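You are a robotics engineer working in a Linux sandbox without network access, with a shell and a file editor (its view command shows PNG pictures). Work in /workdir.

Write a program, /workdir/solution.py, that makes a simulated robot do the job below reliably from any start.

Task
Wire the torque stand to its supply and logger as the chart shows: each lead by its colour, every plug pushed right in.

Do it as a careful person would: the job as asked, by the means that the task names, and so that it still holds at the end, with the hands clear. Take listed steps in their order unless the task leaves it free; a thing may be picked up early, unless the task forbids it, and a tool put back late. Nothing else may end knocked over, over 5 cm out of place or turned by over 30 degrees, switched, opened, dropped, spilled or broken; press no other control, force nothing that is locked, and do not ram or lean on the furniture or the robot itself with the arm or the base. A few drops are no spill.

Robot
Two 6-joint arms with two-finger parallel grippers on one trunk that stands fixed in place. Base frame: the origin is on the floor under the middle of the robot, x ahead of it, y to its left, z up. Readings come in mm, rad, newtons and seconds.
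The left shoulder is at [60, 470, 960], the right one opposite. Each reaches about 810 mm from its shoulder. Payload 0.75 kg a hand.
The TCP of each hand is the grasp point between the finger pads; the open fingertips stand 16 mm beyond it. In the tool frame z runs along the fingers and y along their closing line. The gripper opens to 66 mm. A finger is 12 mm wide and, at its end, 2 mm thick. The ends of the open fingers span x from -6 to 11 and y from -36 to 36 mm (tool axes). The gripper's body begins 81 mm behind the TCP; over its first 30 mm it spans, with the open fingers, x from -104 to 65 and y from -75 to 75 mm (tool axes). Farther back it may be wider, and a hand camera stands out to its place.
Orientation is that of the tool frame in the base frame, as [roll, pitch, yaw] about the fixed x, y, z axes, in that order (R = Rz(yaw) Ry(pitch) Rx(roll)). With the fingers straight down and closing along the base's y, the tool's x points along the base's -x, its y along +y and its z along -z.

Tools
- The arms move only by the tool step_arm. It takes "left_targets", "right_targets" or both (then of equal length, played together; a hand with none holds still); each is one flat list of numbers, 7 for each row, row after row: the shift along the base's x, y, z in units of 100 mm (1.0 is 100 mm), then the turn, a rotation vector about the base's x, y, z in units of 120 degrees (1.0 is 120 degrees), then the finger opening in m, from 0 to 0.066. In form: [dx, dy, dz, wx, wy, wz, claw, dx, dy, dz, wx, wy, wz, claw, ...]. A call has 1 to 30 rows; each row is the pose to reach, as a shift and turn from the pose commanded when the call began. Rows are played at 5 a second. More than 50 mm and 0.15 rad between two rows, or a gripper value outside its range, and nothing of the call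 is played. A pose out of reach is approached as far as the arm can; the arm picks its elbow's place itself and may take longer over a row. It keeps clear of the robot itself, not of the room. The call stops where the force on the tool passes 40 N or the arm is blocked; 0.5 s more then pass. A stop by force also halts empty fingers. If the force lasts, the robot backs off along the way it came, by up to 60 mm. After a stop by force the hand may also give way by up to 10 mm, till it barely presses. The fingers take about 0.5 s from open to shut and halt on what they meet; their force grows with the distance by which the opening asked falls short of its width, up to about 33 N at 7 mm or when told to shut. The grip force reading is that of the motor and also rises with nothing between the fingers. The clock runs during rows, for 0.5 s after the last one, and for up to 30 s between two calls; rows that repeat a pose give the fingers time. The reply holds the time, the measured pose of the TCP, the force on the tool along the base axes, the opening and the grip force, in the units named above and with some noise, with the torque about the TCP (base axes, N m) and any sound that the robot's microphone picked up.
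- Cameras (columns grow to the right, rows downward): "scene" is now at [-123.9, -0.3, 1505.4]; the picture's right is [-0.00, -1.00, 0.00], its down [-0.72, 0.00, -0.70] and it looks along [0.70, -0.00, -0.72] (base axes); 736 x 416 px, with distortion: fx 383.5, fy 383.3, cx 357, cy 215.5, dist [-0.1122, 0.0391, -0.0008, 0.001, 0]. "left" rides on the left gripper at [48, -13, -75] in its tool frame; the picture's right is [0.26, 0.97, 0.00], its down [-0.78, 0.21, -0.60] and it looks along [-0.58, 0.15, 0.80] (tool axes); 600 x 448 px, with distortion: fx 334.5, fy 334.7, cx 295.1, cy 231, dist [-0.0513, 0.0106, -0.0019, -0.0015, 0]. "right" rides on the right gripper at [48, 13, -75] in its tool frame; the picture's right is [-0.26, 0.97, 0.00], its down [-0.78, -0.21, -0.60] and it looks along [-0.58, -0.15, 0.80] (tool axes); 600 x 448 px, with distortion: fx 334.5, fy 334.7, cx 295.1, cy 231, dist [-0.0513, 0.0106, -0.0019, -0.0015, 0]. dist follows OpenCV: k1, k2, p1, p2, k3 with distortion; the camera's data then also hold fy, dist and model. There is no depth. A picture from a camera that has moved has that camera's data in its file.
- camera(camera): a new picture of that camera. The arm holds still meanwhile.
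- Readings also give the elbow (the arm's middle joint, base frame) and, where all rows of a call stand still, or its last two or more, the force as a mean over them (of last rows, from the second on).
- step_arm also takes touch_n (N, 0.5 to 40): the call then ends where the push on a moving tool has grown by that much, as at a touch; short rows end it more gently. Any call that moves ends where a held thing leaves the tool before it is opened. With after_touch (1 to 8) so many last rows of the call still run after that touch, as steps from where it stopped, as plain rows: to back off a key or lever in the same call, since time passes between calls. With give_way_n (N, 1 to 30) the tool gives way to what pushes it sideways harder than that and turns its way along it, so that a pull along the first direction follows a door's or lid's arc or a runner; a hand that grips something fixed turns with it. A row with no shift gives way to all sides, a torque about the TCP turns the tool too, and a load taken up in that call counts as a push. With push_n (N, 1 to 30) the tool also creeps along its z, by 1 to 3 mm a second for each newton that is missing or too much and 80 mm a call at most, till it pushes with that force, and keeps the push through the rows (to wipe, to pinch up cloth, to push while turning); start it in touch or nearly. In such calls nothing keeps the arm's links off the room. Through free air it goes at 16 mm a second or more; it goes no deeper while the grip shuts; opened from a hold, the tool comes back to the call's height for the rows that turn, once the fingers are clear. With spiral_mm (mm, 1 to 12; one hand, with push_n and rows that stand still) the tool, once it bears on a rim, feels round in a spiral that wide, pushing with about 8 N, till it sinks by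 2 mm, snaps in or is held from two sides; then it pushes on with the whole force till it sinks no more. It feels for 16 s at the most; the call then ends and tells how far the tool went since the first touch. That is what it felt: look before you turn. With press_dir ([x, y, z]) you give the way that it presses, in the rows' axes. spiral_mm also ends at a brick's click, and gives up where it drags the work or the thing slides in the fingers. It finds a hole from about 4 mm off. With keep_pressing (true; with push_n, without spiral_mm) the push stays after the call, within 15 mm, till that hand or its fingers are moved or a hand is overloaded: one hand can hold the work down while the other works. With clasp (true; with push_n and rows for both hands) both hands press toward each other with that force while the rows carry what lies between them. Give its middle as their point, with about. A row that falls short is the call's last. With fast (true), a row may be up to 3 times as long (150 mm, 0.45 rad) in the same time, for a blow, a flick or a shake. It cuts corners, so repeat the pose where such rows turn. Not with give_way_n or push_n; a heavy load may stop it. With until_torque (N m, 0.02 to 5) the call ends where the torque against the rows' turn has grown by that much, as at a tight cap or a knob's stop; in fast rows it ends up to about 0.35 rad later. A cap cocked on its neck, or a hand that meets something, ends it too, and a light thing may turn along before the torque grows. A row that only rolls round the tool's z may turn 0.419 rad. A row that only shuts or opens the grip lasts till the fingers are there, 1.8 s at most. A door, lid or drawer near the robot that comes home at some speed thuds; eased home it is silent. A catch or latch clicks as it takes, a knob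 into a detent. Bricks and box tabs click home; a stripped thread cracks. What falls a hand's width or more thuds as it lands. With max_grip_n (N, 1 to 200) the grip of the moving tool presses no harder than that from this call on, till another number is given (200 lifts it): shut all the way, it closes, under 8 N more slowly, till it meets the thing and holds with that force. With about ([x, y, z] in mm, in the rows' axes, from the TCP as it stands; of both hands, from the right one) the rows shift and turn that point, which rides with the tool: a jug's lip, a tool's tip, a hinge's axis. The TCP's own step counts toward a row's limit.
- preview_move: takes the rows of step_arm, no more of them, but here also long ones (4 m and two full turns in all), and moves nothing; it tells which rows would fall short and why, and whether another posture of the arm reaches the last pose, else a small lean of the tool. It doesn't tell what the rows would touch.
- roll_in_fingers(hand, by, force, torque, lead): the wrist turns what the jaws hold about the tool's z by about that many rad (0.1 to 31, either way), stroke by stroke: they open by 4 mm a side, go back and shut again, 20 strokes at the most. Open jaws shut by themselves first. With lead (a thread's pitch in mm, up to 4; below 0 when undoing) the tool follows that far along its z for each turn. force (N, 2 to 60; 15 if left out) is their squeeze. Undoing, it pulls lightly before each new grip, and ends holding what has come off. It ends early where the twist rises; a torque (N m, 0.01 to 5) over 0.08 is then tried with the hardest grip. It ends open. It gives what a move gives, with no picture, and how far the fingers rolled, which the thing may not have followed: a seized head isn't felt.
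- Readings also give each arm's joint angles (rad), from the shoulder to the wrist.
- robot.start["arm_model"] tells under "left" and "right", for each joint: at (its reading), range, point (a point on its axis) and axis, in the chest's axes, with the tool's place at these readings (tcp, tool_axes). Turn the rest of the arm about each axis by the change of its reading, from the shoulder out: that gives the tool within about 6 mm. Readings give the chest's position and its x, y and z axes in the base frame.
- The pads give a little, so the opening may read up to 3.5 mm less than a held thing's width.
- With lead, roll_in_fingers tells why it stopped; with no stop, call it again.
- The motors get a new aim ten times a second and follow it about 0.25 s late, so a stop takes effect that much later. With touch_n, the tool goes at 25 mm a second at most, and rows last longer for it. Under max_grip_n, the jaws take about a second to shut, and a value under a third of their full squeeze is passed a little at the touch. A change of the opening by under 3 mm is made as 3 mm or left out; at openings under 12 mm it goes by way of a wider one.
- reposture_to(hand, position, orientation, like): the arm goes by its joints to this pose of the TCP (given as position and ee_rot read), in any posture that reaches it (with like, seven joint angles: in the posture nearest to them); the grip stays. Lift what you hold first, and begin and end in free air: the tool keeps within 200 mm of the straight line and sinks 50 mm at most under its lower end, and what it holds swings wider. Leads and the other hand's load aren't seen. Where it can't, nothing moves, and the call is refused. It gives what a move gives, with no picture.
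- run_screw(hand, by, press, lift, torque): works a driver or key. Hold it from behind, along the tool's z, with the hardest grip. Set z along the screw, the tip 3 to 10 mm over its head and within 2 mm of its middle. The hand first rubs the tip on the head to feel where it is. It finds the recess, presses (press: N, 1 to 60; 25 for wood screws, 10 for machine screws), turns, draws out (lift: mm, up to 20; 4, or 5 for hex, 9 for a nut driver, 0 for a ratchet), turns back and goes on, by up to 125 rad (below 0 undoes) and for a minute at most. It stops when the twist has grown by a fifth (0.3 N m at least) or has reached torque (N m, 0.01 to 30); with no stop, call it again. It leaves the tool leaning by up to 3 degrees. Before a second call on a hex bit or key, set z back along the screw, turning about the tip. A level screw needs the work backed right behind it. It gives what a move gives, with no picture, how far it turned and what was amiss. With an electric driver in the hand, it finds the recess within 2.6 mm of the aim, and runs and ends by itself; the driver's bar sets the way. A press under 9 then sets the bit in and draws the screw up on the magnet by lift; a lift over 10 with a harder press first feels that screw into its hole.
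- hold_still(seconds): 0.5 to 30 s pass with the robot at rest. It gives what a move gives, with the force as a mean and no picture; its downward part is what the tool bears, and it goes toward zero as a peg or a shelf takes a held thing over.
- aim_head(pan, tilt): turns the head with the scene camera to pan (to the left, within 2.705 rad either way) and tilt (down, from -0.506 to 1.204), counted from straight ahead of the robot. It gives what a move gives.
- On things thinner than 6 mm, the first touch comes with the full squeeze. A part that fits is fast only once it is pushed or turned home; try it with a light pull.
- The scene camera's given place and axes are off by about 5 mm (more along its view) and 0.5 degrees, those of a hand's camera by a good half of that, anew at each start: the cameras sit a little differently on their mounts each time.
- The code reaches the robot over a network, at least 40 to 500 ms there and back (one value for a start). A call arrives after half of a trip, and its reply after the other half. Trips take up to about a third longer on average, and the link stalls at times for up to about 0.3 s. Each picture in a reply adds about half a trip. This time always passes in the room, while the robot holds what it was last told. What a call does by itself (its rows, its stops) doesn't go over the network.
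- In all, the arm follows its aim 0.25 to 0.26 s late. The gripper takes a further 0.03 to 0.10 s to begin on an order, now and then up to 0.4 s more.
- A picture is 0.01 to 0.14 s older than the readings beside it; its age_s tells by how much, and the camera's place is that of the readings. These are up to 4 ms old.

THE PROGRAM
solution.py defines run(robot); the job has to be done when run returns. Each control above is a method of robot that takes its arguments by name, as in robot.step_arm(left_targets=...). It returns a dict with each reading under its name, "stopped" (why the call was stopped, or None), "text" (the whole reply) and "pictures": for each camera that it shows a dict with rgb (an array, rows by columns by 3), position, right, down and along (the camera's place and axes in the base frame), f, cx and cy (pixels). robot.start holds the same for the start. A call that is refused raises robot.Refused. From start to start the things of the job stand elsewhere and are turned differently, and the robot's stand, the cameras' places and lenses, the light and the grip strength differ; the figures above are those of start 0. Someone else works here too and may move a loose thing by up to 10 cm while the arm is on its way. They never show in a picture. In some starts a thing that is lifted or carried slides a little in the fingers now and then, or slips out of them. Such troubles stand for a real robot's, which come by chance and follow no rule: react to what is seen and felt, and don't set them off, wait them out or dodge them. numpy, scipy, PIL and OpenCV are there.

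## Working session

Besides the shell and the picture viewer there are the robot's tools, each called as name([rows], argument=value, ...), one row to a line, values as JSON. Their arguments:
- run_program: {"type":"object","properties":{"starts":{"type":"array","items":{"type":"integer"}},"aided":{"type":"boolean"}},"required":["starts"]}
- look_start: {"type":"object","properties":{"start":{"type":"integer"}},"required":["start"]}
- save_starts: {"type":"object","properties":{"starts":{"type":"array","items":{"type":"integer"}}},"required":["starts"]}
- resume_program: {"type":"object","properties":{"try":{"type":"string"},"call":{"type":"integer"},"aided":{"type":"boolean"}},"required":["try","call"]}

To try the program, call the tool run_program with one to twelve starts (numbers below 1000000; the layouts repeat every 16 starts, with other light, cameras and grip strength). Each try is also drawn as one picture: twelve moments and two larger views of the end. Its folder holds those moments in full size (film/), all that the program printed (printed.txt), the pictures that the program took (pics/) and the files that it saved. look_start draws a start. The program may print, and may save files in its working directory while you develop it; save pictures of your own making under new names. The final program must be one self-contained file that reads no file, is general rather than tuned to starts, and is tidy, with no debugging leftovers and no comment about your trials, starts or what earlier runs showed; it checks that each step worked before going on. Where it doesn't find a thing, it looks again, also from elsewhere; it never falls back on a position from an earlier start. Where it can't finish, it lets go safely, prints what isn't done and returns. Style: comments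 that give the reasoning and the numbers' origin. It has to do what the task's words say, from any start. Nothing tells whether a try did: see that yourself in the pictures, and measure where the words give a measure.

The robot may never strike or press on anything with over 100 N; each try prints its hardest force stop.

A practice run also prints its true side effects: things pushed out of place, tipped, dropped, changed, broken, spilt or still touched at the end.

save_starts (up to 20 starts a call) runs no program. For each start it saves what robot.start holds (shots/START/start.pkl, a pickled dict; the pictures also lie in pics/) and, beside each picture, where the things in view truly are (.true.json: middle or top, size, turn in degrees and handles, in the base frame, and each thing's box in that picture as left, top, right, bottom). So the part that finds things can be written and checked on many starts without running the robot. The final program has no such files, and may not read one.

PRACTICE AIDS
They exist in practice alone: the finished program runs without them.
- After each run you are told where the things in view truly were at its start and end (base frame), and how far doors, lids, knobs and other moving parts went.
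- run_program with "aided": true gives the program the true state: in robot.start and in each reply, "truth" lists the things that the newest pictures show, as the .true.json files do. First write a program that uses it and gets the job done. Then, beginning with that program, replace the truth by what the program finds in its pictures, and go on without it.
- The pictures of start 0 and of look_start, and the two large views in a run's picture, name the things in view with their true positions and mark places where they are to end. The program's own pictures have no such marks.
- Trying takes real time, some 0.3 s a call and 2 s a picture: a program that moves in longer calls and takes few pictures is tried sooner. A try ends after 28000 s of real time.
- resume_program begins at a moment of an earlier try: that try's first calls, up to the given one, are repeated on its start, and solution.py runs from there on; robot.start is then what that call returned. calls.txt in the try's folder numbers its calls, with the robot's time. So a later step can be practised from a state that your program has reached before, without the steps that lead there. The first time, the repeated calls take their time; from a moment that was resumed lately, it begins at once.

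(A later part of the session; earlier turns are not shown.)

```bash
cd /workdir; ls; wc -l src/*; cat src/90_job*
```

```text
bak
dev
pics
runs
shots
solution.py
src
start0
tmp
   67 src/10_head.py
  185 src/20_geom.py
  177 src/30_arm.py
  114 src/40_boxes.py
   94 src/45_clear.py
   97 src/50_calib.py
  312 src/70_plugs.py
   64 src/75_cords.py
  103 src/80_plan.py
  344 src/85_hand.py
  347 src/90_job.py
 1904 total


# ---------------------------------------------------------------- the job

CORD_REACH = {colour: 520.0 if colour == "black" else 380.0 for colour in CHART}     # the cords' lengths less 60 mm
HEAD_POSES = ((0.0, 0.85), (0.25, 1.0), (-0.25, 1.0), (0.0, 0.7))                     # pan and tilt
ORDER = ("black", "blue", "yellow", "red", "white")     # from the middle outward, so that each cord lies on the earlier ones
PATIENCE = 8                # steps in a row on one lead; two or three are usual
MOST_STEPS = 60


class LoosePlug:
    """A plug that the head sees, with what the hands have learnt of it while it lay there."""

    def __init__(self, colour, seen):
        self.colour, self.seen, self.pose = colour, seen, seen
        self.doubt = 0.0            # that it is a plug at all
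        self.setbacks = 0


class Job:
    def __init__(self, robot):
        self.robot = robot
        self.arms = [Arm(robot, hand) for hand in ("left", "right")]
        self.room = None
        self.head_error = Pose()
        self.known = []                             # every LoosePlug so far
        self.steps = Counter()                      # spent on wiring each lead
        self.layings = Counter()                    # spent on laying it in each lane
        self.snapped = set()                        # the sockets that were heard to take their plug
        self.done = set()                           # those of them whose plug was right in at the last look
        self.reviews = Counter()                    # spent on a socket that was in doubt
        self.pinched = []                           # where cords were drawn at

    def head_view(self, pan, tilt):
        self.robot.aim_head(pan=pan, tilt=tilt)
        view = View(self.robot.camera(camera="scene")["pictures"]["scene"])
        view.pose = view.pose @ self.head_error
        return view

    def prepare(self):
        """Find the boxes, and calibrate the arms and then the head on them."""
        for arm in self.arms:
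            arm.move([arm.parking], learn=False)
            arm.settle_command()
        for pan, tilt in HEAD_POSES:
            view = self.head_view(pan, tilt)
            row = find_row(view)
            if row is not None:
                break
        else:
            raise Trouble("the boxes were not found")
        calibration = Calibration(self.arms, row)
        self.room = calibration.room
        for arm in self.arms:
            good = calibrate(arm, calibration)
            park(arm, self.room)
            note(arm.hand, 'views', good, max(m.std() for m in calibration.misfits(calibration.values)))  #DEV
            if good < 5:
                raise Trouble(f"the {arm.hand} camera did not make out the panels")
        self.head_error = view.pose.inverse() @ self.room.row @ row.inverse() @ view.pose

    # ---- what there is to do

    def open_sockets(self, colour):
        return [name for name in CHART[colour] if name not in self.room.filled]

    def anchors(self, colour):
        """Where the cord leaves those of a lead's plugs that are in."""
        return [self.room.socket(name)(-PLUG_LENGTH * X) for name in CHART[colour] if name in self.room.filled]

    def loose_plugs(self, view, colour):
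        """As many plugs of a colour as are still out, the likeliest of those that the head sees."""
        found = []
        for seen in plugs_from_head(view, colour, self.room):
            same = [plug for plug in self.known if plug.colour == colour and abs(wrap(plug.seen.yaw - seen.pose.yaw)) < 0.3
                    and norm(body_middle(plug.seen) - body_middle(seen.pose)) < 7]
            if not same:
                self.known.append(LoosePlug(colour, seen.pose))
            plug = (same or self.known)[-1]
            # The cord that hangs from a socket is nearer to the head, and can look as thick as a plug.
            hanging = any(norm(body_middle(seen.pose) - anchor) < 60 for anchor in self.anchors(colour))
            found.append((seen.score - plug.doubt - 0.3 * hanging, plug))
        found.sort(key=lambda pair: -pair[0])
        return [plug for trust, plug in found[:len(self.open_sockets(colour))] if trust > 0.5]

    def tasks(self, colour, plugs):
        """Which plug goes to which socket. Seen from behind, the left plug takes the left socket, or the cord would loop."""
        sockets = sorted(self.open_sockets(colour), key=lambda name: self.room.socket(name).p[1])
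        if len(plugs) < 2:
            return list(product(plugs, sockets))
        left = plugs[0].pose.R[:, 1] + plugs[1].pose.R[:, 1]
        return list(zip(sorted(plugs, key=lambda plug: plug.pose.p @ left), sockets))

    def plugging_grasps(self, arm, colour, name):
        fitting = {grasp.tilt: roll_to_plug(arm, grasp.load, colour, name, self.room) is not None
                   for grasp in PLUGGING_GRASPS if not grasp.roll and not grasp.skew}
        return [grasp for grasp in PLUGGING_GRASPS if fitting[grasp.tilt]]

    def way(self, plug, name):
        """The cost and the arm of the best way to get on with a plug, or None. If need be, it is only shifted at first."""
        for shifting in (False, True):
            ways = []
            for arm in self.arms:
                grasps = SHIFTING_GRASPS if shifting else self.plugging_grasps(arm, plug.colour, name)
                grasp = best_grasp(arm, plug.pose, grasps, self.room)
                if grasp:
                    ways.append((shifting + grasp.cost + norm(self.room.socket(name).p - arm.chain.points[1]) / 1000, arm))
            if ways:
                return min(ways, key=lambda way: way[0])
        return None

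    def options(self, colour, view):
        """All that could be done next for a lead, each as its cost and a function that does it."""
        plugs = self.loose_plugs(view, colour)
        for plug, name in self.tasks(colour, plugs):
            way = self.way(plug, name)
            front = -self.room.row.inverse()(body_middle(plug.pose))[0]
            note(' ', colour, self.room.row.inverse()(body_middle(plug.pose))[:2], '%.0f' % np.degrees(plug.pose.yaw), name, way and '%.2f %s' % (way[0], way[1].hand), plug.setbacks)  #DEV
            if way:
                # A plug at the bench's edge could be swept off. Else the socket far from the lane goes first,
                # or the cord would come down on its own second plug.
                urgency = 1.5 * ramp(front, BENCH_FRONT - 30, BENCH_FRONT - 10) + 0.8 * name.startswith("STAND")
                yield 0.3 * way[0] + 0.6 * plug.setbacks ** 2 - urgency, partial(self.handle, way[1], plug, name, view)
            if not way or plug.setbacks > 1:
                yield 4.5, partial(self.fetch, colour, view, plug, plugs)
        if len(plugs) < len(self.open_sockets(colour)):
            yield 5.0, partial(self.fetch, colour, view, None, plugs)

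    def lane(self, colour):
        """A lead waits in the rear lane until the front one is free. Wired from there, it would drag round the box's corner."""
        earlier = [other for other in ORDER[:ORDER.index(colour)] if SIDES.get(other) == SIDES[colour]]
        return REAR_LANE if any(map(self.open_sockets, earlier)) else FRONT_LANE

    def needs_laying(self, colour, view):
        lane = self.lane(colour)
        if self.steps[colour] or self.layings[colour, lane] >= 4:
            return False
        places = [self.room.row.inverse()(plug.pose.p) for plug in self.loose_plugs(view, colour)]
        astray = [y * SIDES[colour] < 270 or (lane == FRONT_LANE and x > -45) for x, y, _ in places]
        return not self.layings[colour, lane] or not places or any(astray)

    def next_step(self, view):
        first = min(filter(self.open_sockets, ORDER), key=lambda colour: self.steps[colour] // PATIENCE)
        for colour, side in SIDES.items():
            if side == SIDES.get(first, side) and self.needs_laying(colour, view):
                return partial(self.clear_away, colour, view)
        self.steps[first] += 1
        return min(self.options(first, view), key=lambda option: option[0])[1]

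    # ---- doing it

    def seen_cord(self, colour, view):
        """A lead's places and steps as the head sees them, and for each place a price in mm if it was pinched before."""
        places, steps = cord_from_head(view, colour, self.room.row)
        return places, steps, sum(60.0 * (np.linalg.norm(places - place, axis=1) < 25) for place in self.pinched)

    def nearest_first(self, place):
        return sorted(self.arms, key=lambda arm: norm(place - arm.chain.points[1]))

    def clear_away(self, colour, view):
        """Lay a lead in its lane. If there is no hold near its bend, draw it toward the middle of the free strip first."""
        room, side, (x, y, yaw) = self.room, SIDES[colour], self.lane(colour)
        lane = room.row @ flat_pose(x, y * side, 0, yaw * side)
        self.layings[colour, self.lane(colour)] += 1
        places, steps, tried = self.seen_cord(colour, view)
        ends = [plug.pose.p for plug in self.loose_plugs(view, colour)] or [places[steps.getnnz(1).argmax()]]
        from_ends = along_cord(places, steps, *ends)
        from_bend = np.abs(from_ends - HALF_LEAD)
        bend = places[from_bend < from_bend.min() + 20].mean(0)
        heading = bend - places[from_ends >= 0].mean(0)
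        lead = flat_pose(*bend[:2], room.bench, np.arctan2(heading[1], heading[0]))
        inward = room.row.R[:, 0] * np.sign(-BENCH_FRONT / 2 - room.row.inverse()(bend)[0])
        for i in np.argsort(from_bend + tried / 3)[:np.sum(from_ends > 70):5]:
            spot = spot_among(places, places[i], 14, room.row.R[:, 0], room.bench)
            route = laying_route(lead, lane) if from_bend[i] < 50 else drawing_route(inward * (30 + 0.6 * from_bend[i]))
            for arm in self.nearest_first(places[i]):
                # The head's picture may be some millimetres off.
                if all(cord_grip(arm, spot.shifted(-error * inward), route, room) for error in (5, 0)):
                    note('== lay', colour, arm.hand, room.row.inverse()(places[i]), from_ends[i], np.degrees(spot.yaw), np.degrees(lead.yaw), len(route))  #DEV
                    self.pinched.append(places[i])
                    return move_cord(arm, colour, spot, route, room)
        raise Trouble(f"no hold on the {colour} cord")

    def resting_place(self, arm, colour, name, view):
        """The grip's pose for laying the held plug on bare mat, where it can be taken for its socket."""
        room, here = self.room, arm.grip() @ arm.load
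        takers = [(other, self.plugging_grasps(other, colour, name)[:3]) for other in self.arms]
        spots = [room.row @ flat_pose(x, y, BODY_WIDTH / 2, yaw) @ Pose((GRIP_AT, 0, 0))
                 for x in (-75, -100, -125) for y in range(-350, 351, 25) for yaw in np.arange(-5, 7) * np.pi / 6]
        around = np.c_[grid(np.arange(-36, 10, 4), np.arange(-20, 21, 4)), np.full(132, -4)]
        busy = clutter(view, np.array([spot(around) for spot in spots]))
        # The cord is stiff: drawn along it follows, but pushed back it shoves its loop about.
        costs = [15 * share + norm(spot.p - here.p) / 400 + abs(wrap(spot.yaw - here.yaw)) / 4
                 + max(0, (here.p - spot.p) @ here.R[:, 0]) / 100 + norm(spot.p - room.socket(name).p) / 600
                 for spot, share in zip(spots, busy)]
        for i in np.argsort(costs):
            if all(norm(spots[i].p - anchor) < CORD_REACH[colour] for anchor in self.anchors(colour)):
                grip = spots[i].shifted(Z) @ arm.load.inverse()
                # The cord may turn the plug a little once it is let go.
                if can_take(arm, grip, room) and any(
                        all(best_grasp(other, spots[i] @ flat_pose(0, 0, 0, more), grasps, room) for more in (-0.2, 0.2))
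                        for other, grasps in takers):
                    note('rest at', room.row.inverse()(spots[i].p), np.degrees(spots[i].yaw), busy[i])  #DEV
                    return grip
        raise Trouble(f"no place to lay the {colour} plug")

    def handle(self, arm, plug, name, bench_view):
        """Take a plug to its socket, or else to a place from where that can be done."""
        colour, room = plug.colour, self.room
        note('==', colour, arm.hand, name, room.row.inverse()(body_middle(plug.pose)), np.degrees(plug.pose.yaw))  #DEV
        plug.setbacks += 1
        view, grasp = inspect(arm, plug, self.plugging_grasps(arm, colour, name) + SHIFTING_GRASPS, room)
        pick(arm, colour, plug.pose, grasp, view, room)
        checkpoint(self, 'held')  #DEV
        roll = roll_to_plug(arm, arm.load, colour, name, room)
        if roll is not None:
            try:
                Insertion(arm, colour, name, roll, room).run()
                room.filled[name] = colour
                let_go(arm)
                return self.check(arm, name)
            except Trouble as trouble:
                if not holds(arm):
                    room.filled[name] = colour          # it may have stayed in the socket; a review will tell
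                    raise
                print(f"{trouble}; laying it down again")
        put_down(arm, self.resting_place(arm, colour, name, bench_view), room)

    def check(self, arm, name):
        """Make sure by ear and eye that a plug is right in, and push it again if not. One that is gone counts as loose."""
        colour, room = self.room.filled[name], self.room
        self.done.discard(name)
        for pushes_left in (2, 1, 0):
            if "snap" in arm.sounds:
                self.snapped.add(name)
            arm.sounds = ""
            gap = seat_gap(arm.look(), colour, name, room)
            if gap is None:
                del room.filled[name]
                self.snapped.discard(name)
                raise Trouble(f"the {colour} plug is not in {name}")
            # A socket's catch begins over 4 mm before the end. A seated plug sags, which can read as 3 mm.
            if name in self.snapped and gap < 3.5:
                return self.done.add(name)
            if pushes_left:
                press_from_behind(arm, colour, name, gap, room)
        raise Trouble(f"the {colour} plug doesn't go right into {name}")

    def review(self, name):
        """Go and check a plug once more, as work on its neighbours may have pulled at it."""
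        colour, load = self.room.filled[name], PLUGGING_GRASPS[0].load
        for arm in self.nearest_first(self.room.socket(name).p):
            roll = roll_to_plug(arm, load, colour, name, self.room)
            if roll is not None:
                self.park(other for other in self.arms if other is not arm)
                grip = pin_at(self.room.socket(name), PINS[colour][0], colour, roll) @ load.inverse()
                travel(arm, arm.joints_for(grip @ Pose((0, 0, -40))), self.room, 3)
                return self.check(arm, name)

    def fetch(self, colour, view, plug, seen):
        """Draw a plug that is hidden or hemmed in out into the open by its cord."""
        room = self.room
        if plug:
            plug.doubt += 0.15      # a true plug will be somewhere else afterward
        places, steps, tried = self.seen_cord(colour, view)
        ends = self.anchors(colour) + [other.pose.p for other in seen if other is not plug]
        from_other = along_cord(places, steps, ends[0] if ends else places[steps.getnnz(1).argmax()])
        from_lost = along_cord(places, steps, plug.pose.p if plug else places[from_other.argmax()])
        if plug:
            # Where the lead's two halves touch, the tracing cuts across. What lies right behind the plug is its own half.
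            behind = plug.pose.inverse()(places)
            own = np.abs(behind[:, 1]) < np.minimum(-0.2 * behind[:, 0], 20)
            from_other = np.where(own, np.maximum(from_other, CORD_REACH[colour] - from_lost), from_other)
        headings = np.array([turn(Z * yaw)[:, 0] for yaw in np.arange(12) * np.pi / 6])
        for i in np.argsort(from_lost + tried)[::6]:
            here, near = places[i], np.linalg.norm(places - places[i], axis=1) < 14
            # Near a plugged end the cord is in the air.
            if from_lost[i] < (PLUG_LENGTH + 8 if plug else 10) or any(norm(here - end) < 80 for end in self.anchors(colour)):
                continue
            direction = (from_lost[near] - from_lost[near].mean()) @ (places[near] - here)
            spot = cord_spot(here, -direction, room.bench)
            # Away from the lost end and toward the middle of the free strip, but no farther than a plugged end allows.
            goals = here + 85 * headings
            merit = -headings @ spot.R[:, 0] - ramp(np.abs(room.row.inverse()(goals)[:, 0] + 130), 30, 80) * 2
            merit -= sum(2 * (np.linalg.norm(goals - end, axis=1) > max(from_other[i], norm(here - end)))
                         for end in self.anchors(colour))
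            for k in np.argsort(-merit)[:np.sum(merit > 0.2)]:
                for arm in self.nearest_first(here):
                    if cord_grip(arm, spot, drawing_route(goals[k] - here), room):
                        note('== fetch', colour, arm.hand, room.row.inverse()(here), from_lost[i], room.row.inverse()(goals[k]))  #DEV
                        self.pinched.append(here)
                        return move_cord(arm, colour, spot, drawing_route(goals[k] - here), room)
        raise Trouble(f"no hold on the {colour} cord")

    def park(self, arms):
        """Empty the hands and take them out of the way. What is still held is first lowered to the bench."""
        for arm in arms:
            for _ in range(3):
                try:
                    if arm.claw == SHUT and arm.width > 1.5:
                        arm.feel(arm.grip().shifted(Z * min(self.room.bench + 5 - arm.grip().p[2], 0)))
                    if arm.claw < WIDE:
                        let_go(arm)
                    if np.abs(arm.q - arm.parking).max() > 0.1:
                        park(arm, self.room)
                    break
                except Trouble as trouble:
                    print(f"{trouble}; trying again")
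                    arm.load = None

    def attempt(self, step):
        try:
            step()
        except Trouble as trouble:
            print(f"{trouble}; looking again")
            return False
        return True

    def work(self):
        failures = rounds = 0
        for _ in range(MOST_STEPS):
            checkpoint(self, 'loop')  #DEV
            doubtful = [name for name in self.room.filled if name not in self.done and self.reviews[name] < 3]
            if doubtful:
                self.reviews[doubtful[0]] += 1
                self.attempt(partial(self.review, doubtful[0]))
            elif len(self.room.filled) < len(SOCKETS):
                view = self.head_view(*HEAD_POSES[failures % len(HEAD_POSES)])
                failures = 0 if self.attempt(self.next_step(view)) else failures + 1
            else:
                rounds += 1
                if all([self.attempt(partial(self.review, name)) for name in SOCKETS]) or rounds == 3:
                    break
            self.park(self.arms)
        self.park(self.arms)


def run(robot):
    job = Job(robot)
    try:
        job.prepare()
        job.work()
    except (Trouble, robot.Refused) as trouble:
        print(trouble)
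    missing = [name for name in SOCKETS if name not in job.done]
    print("not wired: " + ", ".join(missing) if missing else "all five leads are wired")
```

```bash
cd /workdir; cat src/85_hand*
```

```text
# ---------------------------------------------------------------- taking and laying down a plug

HELD_WIDTH = 11.8           # what the opening reads on a plug's body, the pads giving a little


def holds(arm):
    return arm.claw == SHUT and abs(arm.width - HELD_WIDTH) < 1.5


def is_covered(view, colour, plug):
    """Whether another lead's cord lies on a plug's body."""
    spots = np.c_[grid(np.arange(-22, 0, 1.5), (-2.5, 0, 2.5)), np.full(45, 4.0)]
    rgb, mat = np.nan_to_num(view.sample(view.project(plug(spots)))), mat_brightness(view)
    foreign = likeness(rgb, colour, mat) < 0.3
    # Black has to be darker than the fingers' shade, and white lighter than the plug's sheen.
    levels = {"black": 0.5, "white": 1.4}
    return any(np.sum(foreign & (likeness(rgb, other, mat * levels.get(other, 1)) > 0.7)) >= 6 for other in CHART)


def landing(view, arm, colour, plug, grasp, room):
    """How far along a plug from the grip the fingers can come down without meeting a cord.

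    One picture doesn't tell how high a cord is, so all of the fingers' last 32 mm of way has to look free.
    """
    own = [plug(piece) for piece in plug_pieces(colour)] + fingers_in(view)
    swept = np.array(list(product((-5, 0, 5), (-14, -11, -8, -4, 0, 4, 8, 11, 14), np.arange(-32, 0, 5))))
    offsets = np.array([0, 6, -6, 12, -12, 18, -18, 24, -24, 30, -30])
    busy = clutter(view, np.array([grasp.on(plug @ Pose(offset * X))(swept) for offset in offsets]), own)
    note('landing', busy)  #DEV
    # Coming from the pin's side shoves a cord to the rear, where it does no harm.
    order = offsets[np.argsort(busy + 0.0006 * np.abs(offsets) + 0.02 * (offsets < 0))]
    return next((offset for offset in order if can_take(arm, grasp.on(plug @ Pose(offset * X)), room)), 0)


def sight_load(arm, colour):
    """Look how the plug sits in the fingers. Gives the picture."""
    if not holds(arm):
        raise Trouble(f"the {colour} plug is not between the fingers")
    view = arm.look()
    grip = arm.grip(view.q)
    before = grip @ arm.load
    # The outline tells distance and pitch weakly, so both stay as they were unless another pose fits clearly better.
    # Of a black plug less than half shows against the black fingers, so that one has to have slid a good deal.
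    fit = fit_plug(view, colour, before, [2.5, 1.5, 2.5, 0.03, 0.01, 0.02], held=True, keep_range=True)
    first = fit  #DEV
    moved = norm((body_middle(fit.pose) - body_middle(before)) @ grip.R[:, ::2])
    if moved > 2 or fit.share < (0.25 if colour == "black" else 0.55):
        slips = product((0, -4, 4, -8, 8), (0, 0.2, -0.2, 0.4, -0.4))
    else:
        slips = [] if colour == "black" else [(0, 0), (0, 0.15)]
    to_beat = fit.share + 0.12
    for slide, pitch in slips:
        guess = before @ Pose((slide - GRIP_AT, 0, 0), turn(Y * pitch)) @ Pose(GRIP_AT * X)
        other = fit_plug(view, colour, guess, [2.5, 1.5, 0.6, 0.1, 0.1, 0.02], held=True)
        if other.share > to_beat:
            fit, to_beat = other, other.share
    fit is first or note('slid?', first.share, fit.share)  #DEV
    d = before.inverse() @ fit.pose; note('load', d.p, np.degrees(turn_vector(d.R)), fit.share, 'SLID' * (fit is not first and (norm(d.p) > 3 or norm(turn_vector(d.R)) > .1 or colour == 'black')), arm.width)  #DEV
    if fit.share > 0.25:
        arm.load = grip.inverse() @ fit.pose
    return view


def hover_over(arm, grip, room):
    hover = grip @ Pose((0, 0, -HOVER))
    travel(arm, arm.joints_for(hover), room, 3, 40 if norm(hover.p - arm.grip().p) < 50 else 60)
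    return arm.look()


def inspect(arm, plug, grasps, room):
    """Hover over a loose plug and correct its pose. Gives the picture and the best of the grasps."""
    arm.claw = WIDE
    for count in range(3):
        grasp = best_grasp(arm, plug.pose, grasps, room)
        if grasp is None:
            raise Trouble(f"the {arm.hand} hand can't get at the {plug.colour} plug")
        view = hover_over(arm, grasp.on(plug.pose), room)
        found = plug_from_hand(view, plug.colour, body_middle(plug.pose), 30, room.bench)
        if found is None:
            plug.doubt += 0.3 * (count == 0)
            raise Trouble(f"no {plug.colour} plug where one was seen")
        change, plug.pose = plug.pose.inverse() @ found, found
        note('hover', change.p, np.degrees(change.yaw), tuple(grasp))  #DEV
        if norm(change.p) < 15 and abs(change.yaw) < 0.25 and can_take(arm, grasp.on(found), room):
            return view, grasp
    raise Trouble(f"the {plug.colour} plug doesn't keep its place")


def pick(arm, colour, plug, grasp, view, room):
    """Take up the plug that the hand hovers over."""
    offset = landing(view, arm, colour, plug, grasp, room)
    arm.slide(grasp.on(plug @ Pose(offset * X)) @ Pose((0, 0, -24)))
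    view = arm.look()
    fit = fit_lying(view, colour, plug, 2)
    note('near', fit.pose.p - plug.p, fit.share, 'z', body_middle(fit.pose)[2] - room.bench, 'offset', offset)  #DEV
    if fit.share < 0.15:
        raise Trouble(f"the {colour} plug has moved")
    plug = lying(fit.pose, view, room.bench)

    # Down beside the plug, and from a landing elsewhere along it, which shoves a crossing cord aside.
    opening = NARROW + 0.01 * abs(grasp.skew)
    arm.set_claw(opening)
    for spot in [plug @ Pose(offset * X), plug][:1 + bool(offset)]:
        if arm.feel(grasp.on(spot, opening * 1000).shifted(2 * Z)) > 5:
            raise Trouble(f"something is in the way beside the {colour} plug")
    arm.slide(grasp.on(plug, opening * 1000), learn=False)
    note('down', arm.grip().p - grasp.on(plug, opening * 1000).p, arm.force)  #DEV
    if abs(grasp.roll) > 0.2:
        # A rolled hand can go deeper once its lower finger has come in.
        arm.set_claw(0.016)
        arm.slide(grasp.on(plug, 16), learn=False)
    shut_on(arm, colour, plug, grasp)
    down = arm.grip()
    arm.slide(down @ Pose((0, 0, -45)), learn=False)
    view = sight_load(arm, colour)
    if is_covered(view, colour, arm.grip(view.q) @ arm.load):
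        # A cord that is plugged in springs back when it is let go, so the plug is set down to the side of it.
        outward = room.row.R[:, 1] * np.sign(room.row.inverse()(plug.p)[1])
        grips = [down.shifted(aside * outward - front * room.row.R[:, 0]) for aside, front in ((55, 10), (40, 40), (-45, 20))]
        arm.feel(next((grip for grip in grips if can_take(arm, grip, room)), down))
        let_go(arm)
        raise Trouble(f"a cord came up with the {colour} plug")


def shut_on(arm, colour, plug, grasp):
    arm.set_claw(SHUT)
    note('shut', arm.width)  #DEV
    if not holds(arm):
        raise Trouble(f"the fingers missed the {colour} plug or caught a cord with it")
    arm.load = Pose(arm.grip().inverse()(plug(-GRIP_AT * X)) * [1, 0, 1], grasp.load.R) @ Pose(GRIP_AT * X)


def let_go(arm):
    """Open, and draw the fingers back along themselves."""
    arm.relax()
    arm.set_claw(WIDE)
    arm.load = None
    arm.slide(arm.grip() @ Pose((0, 0, -35)), learn=False)


def put_down(arm, grip, room):
    travel(arm, arm.joints_for(grip @ Pose((0, 0, -HOVER))), room, 3)
    arm.slide(grip @ Pose((0, 0, -22)))
    arm.feel(grip)
    let_go(arm)


# ---------------------------------------------------------------- moving a lead by its cord

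# A loose lead gets caught under a cord that is plugged in across it. So the four short leads first go to lanes beyond
# the outermost sockets, each on the side of its own box. A lane is the place of the lead's bend in the stand's frame
# and the heading from its plugs to that bend, here for the left side. The front lane is 70 mm from the bench's edge;
# the rear one slants back beside the box as far as the arms reach.
FRONT_LANE, REAR_LANE = (-125, 575, np.pi / 2), (140, 610, 0.85)
SIDES = {"red": 1, "white": -1, "blue": 1, "yellow": -1}
HALF_LEAD = 258.0           # along a short lead from a plug's face to the bend in its middle


def laying_route(lead, lane):
    """Up until the lead hangs free, then down along the lane, leaning to reach. Going farther out than down draws it straight."""
    return [lane @ Pose((-short, 0, up), turn(-Y * lean)) @ lead.inverse()
            for short, up, lean in ((290, 300, 0), (275, 255, 0), (130, 140, 0.25), (10, 25, 0.45), (0, 8, 0.45))]


def drawing_route(pull):
    """Lifted a little on the way, a cord comes over the others and over the bench's edge."""
    return [Pose(part * pull + up * Z) for part, up in ((0.1, 35), (0.5, 50), (1.0, 8))]


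def pinch(arm, colour, spot, route, room):
    """Take a cord where the grip of a plug at `spot` would be. Gives the grip's pose."""
    arm.claw = WIDE
    grip = cord_grip(arm, spot, route, room)
    spot = cord_from_hand(hover_over(arm, grip, room), colour, spot, room.bench)
    first = grip  #DEV
    grip = cord_grip(arm, spot, route, room, like=grip)
    if grip is None:
        raise Trouble(f"the {arm.hand} hand can't get at the {colour} cord")
    arm.claw = SLIT
    arm.slide(grip @ Pose((0, 0, -30)))
    if arm.feel(grip.shifted(2 * Z)) > 5:
        raise Trouble(f"something is in the way beside the {colour} cord")
    arm.slide(grip.shifted(-Z), learn=False)          # the fingertips just brush the mat
    arm.set_claw(SHUT)
    note('cord', arm.width, arm.grip().p - grip.p, arm.force, 'moved', grip.p - first.p, np.degrees(turn_vector(grip.R @ first.R.T)), 'z', grip.R[:, 2])  #DEV
    if not (1.5 < arm.width < 4.5 or holds(arm)):          # its plug does as well
        raise Trouble(f"the fingers missed the {colour} cord or caught more than it")
    return grip


def move_cord(arm, colour, spot, route, room):
    """Take a cord along a route. One that is plugged in somewhere is moved slowly, and no farther once it is taut."""
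    grip = pinch(arm, colour, spot, route, room)
    if colour in room.filled.values():
        for move in route:
            if arm.feel(move @ grip) > 8:
                break
    else:
        path = arm.line(grip @ Pose((0, 0, -30)))
        for move in route:
            path += arm.line(move @ grip, path[-1])
        arm.move(path)
    let_go(arm)


# ---------------------------------------------------------------- plugging in


def panel_shift(view, name, room, hidden=()):
    """How far the marks round a socket lie from where the calibration has them."""
    box = SOCKETS[name][0]
    local = room.boxes[box].inverse()
    known = panel_points(BOXES[box].marks)
    known = known[np.abs(known[:, 1] - local(room.socket(name).p)[1]) < 45]
    # A mark that the plug covers in part has a false middle.
    for piece in hidden:
        known = known[~inside(view.project(room.boxes[box](known)), view.project(piece), 12)]
    marks = dark_marks(view)
    if not len(marks) or not len(known):
        return np.zeros(3)
    eye, rays = local(view.pose.p), view.rays(marks) @ local.R.T
    seen = eye - rays * (eye[0] / np.maximum(rays[:, :1], 1e-3))
    distance, index = cKDTree(seen).query(known)
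    shifts = (seen[index] - known)[distance < 3]
    note('marks', *shifts[:, 1:])  #DEV
    return room.boxes[box].R @ np.median(shifts, 0) if len(shifts) else np.zeros(3)


class Insertion:
    """A held plug and its socket. Places are the pin tip's, in the socket's frame: depth, left and up."""

    def __init__(self, arm, colour, name, roll, room):
        self.arm, self.colour, self.name, self.roll, self.room = arm, colour, name, roll, room
        self.socket, self.pin = room.socket(name), PINS[colour][0]

    def grip(self, depth, left, up, rock=0 * X):
        return pin_at(self.socket @ Pose((0, left, up), turn(rock)), depth, self.colour, self.roll) @ self.arm.load.inverse()

    @property
    def tip(self):
        return (self.socket.inverse() @ self.arm.grip() @ self.arm.load)(self.pin * X)

    def press(self, force, aside, rock=0 * X):
        done = self.arm.press(self.grip(self.tip[0], *aside, rock), self.socket.p, force * self.socket.R[:, 0])
        note('press', force, self.tip, self.arm.force, self.arm.width, *[np.degrees(turn_vector((self.arm.grip() @ self.grip(0, 0, 0).inverse()).R))] * bool(rock.any()))  #DEV
        return done and self.arm.width > 3

    def touch(self, aside):
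        """Set the pin lightly against the panel. A run-up has all joints moving before it gets there. Gives the depth."""
        for depth in (-13, -8.5, -4, 1.2):
            self.arm.slide(self.grip(depth, *aside), learn=depth < 0)
            note('step', depth, self.tip, self.arm.force)  #DEV
        for _ in range(4):
            before = self.tip[0]
            if not self.press(7, aside) or self.tip[0] < before + 0.5 or self.tip[0] > 3 > norm(aside):
                break
        return self.tip[0]

    def back_off(self, depth):
        self.arm.relax()
        self.arm.slide(self.arm.grip().shifted((depth - self.tip[0]) * self.socket.R[:, 0]), learn=False)

    def line_up(self):
        """Look at plug and socket together, and feel the panel beside the socket."""
        arm, beside = self.arm, (-6.0 * self.arm.side, 0.0)
        arm.slide(self.grip(-18, *beside))
        view = sight_load(arm, self.colour)
        hidden = [(arm.grip(view.q) @ arm.load)(piece) for piece in plug_pieces(self.colour)[:3]]
        self.socket = self.room.socket(self.name).shifted(panel_shift(view, self.name, self.room, hidden))
        # The camera tells the ray to the pin well, but not how far along it the pin is; the touch does.
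        error = self.touch(beside) - 0.2
        note('RANGE', error)  #DEV
        ray = arm.load(self.pin * X) - (arm.tips.inverse() @ arm.mount).p
        arm.load = arm.load.shifted(-ray * error / (ray @ arm.load.R[:, 0]))

    def push_home(self, aside):
        """Push harder step by step, and once more after the socket's snap. Tells whether the pin has gone in."""
        self.arm.sounds, force = "", 8
        for count in range(16):
            home = "snap" in self.arm.sounds
            # A socket takes up to 25 N and the joints' friction some more, but the robot backs off at a reading of 40.
            force = min(force + 3 * (norm(self.arm.force) < 31), 26 if home else 35)
            # A pin that is a few degrees askew jams at the socket's catch, so the later pushes rock it round.
            rock = 0.08 * (count > 5 and not home) * turn(X * (count - 6) * np.pi / 2) @ Y
            went_on = self.press(force, aside, rock)
            depth, off = self.tip[0], norm(self.tip[1:] - aside)
            # On the rim, or once the plug turns or slides in the fingers, more force would gain nothing.
            if home or not went_on or off > 3.5 or depth > self.pin + 1.5 or (force >= 14 and depth < 1.6):
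                break
        return "snap" in self.arm.sounds or (depth > self.pin / 2 and off < 3.5)

    def run(self):
        travel(self.arm, self.arm.joints_for(self.grip(-STAND_OFF, 0, 0)), self.room, 3)
        for _ in range(2):
            sight_load(self.arm, self.colour)
            self.line_up()
            # Where the hole may be. Its height is the less sure, and a miss rules out a millimetre round it.
            places = grid(np.arange(-2, 2.1, 0.25), np.arange(-4, 4.1, 0.25))
            chance = 1 / (1 + (places[:, 0] / 0.7) ** 2 + (places[:, 1] / 1.3) ** 2) ** 2
            covered = np.linalg.norm(places[:, None] - places, axis=2) < 1.0
            for _ in range(5):
                self.back_off(-16)
                aside = places[(covered @ chance).argmax()]
                depth, tried = self.touch(aside), self.tip[1:]
                if depth > 0.5 and self.push_home(tried if depth > 1.5 else aside):
                    return
                note('MISS', aside, tried)  #DEV
                chance *= 0.05 + ramp(np.linalg.norm(places - tried, axis=1), 0.8, 1.6)
                if self.tip[0] > 3 or not holds(self.arm):
                    break
            self.back_off(-32)
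        raise Trouble(f"the {self.colour} plug doesn't go into {self.name}")


def press_from_behind(arm, colour, name, gap, room):
    """Push on a plug that stands off its panel. On the cone the fingers bear on the body's back and can't slide."""
    load = Pose(PLUGGING_GRASPS[0].load((BODY_LENGTH + 9 - GRIP_AT) * X), PLUGGING_GRASPS[0].load.R)     # 7 mm of finger, 2 spare
    roll = roll_to_plug(arm, load, colour, name, room) or 0.0
    plug = pin_at(room.socket(name), PINS[colour][0] - gap, colour, roll)
    grip = plug @ load.inverse()
    arm.slide(grip @ Pose((0, 0, -22)))
    if arm.feel(grip) > 5:
        raise Trouble(f"something is in the way behind the {colour} plug")
    arm.set_claw(SHUT)
    note('behind', arm.width)  #DEV
    arm.load = arm.grip().inverse() @ plug
    if arm.width > 3:
        Insertion(arm, colour, name, roll, room).push_home((0, 0))
    let_go(arm)


def seat_gap(view, colour, name, room):
    """The gap between the panel and the body of the plug in a socket, as far as it shows; None if the socket is empty."""
    home = pin_at(room.socket(name), PINS[colour][0], colour, 0.0)
    fit = max((fit_plug(view, colour, home @ Pose(-gap * X, turn(X * roll)), [2, 0.5, 0.5, 0.2, 0.04, 0.04], reaches=(5, 3, 2, 1.5))
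               for gap in (0, 3, 6, 9) for roll in (0.0, 0.4)), key=lambda fit: fit.share)
    gap = -home.inverse()(fit.pose.p)[0]
    note('seat', name, gap, fit.share)  #DEV
    if fit.share > 0.2:
        return max(gap, 0.0)
    hole = view.project(room.socket(name).p)
    return None if any(norm(mark - hole) < 4 for mark in dark_marks(view)) else 0.0
```

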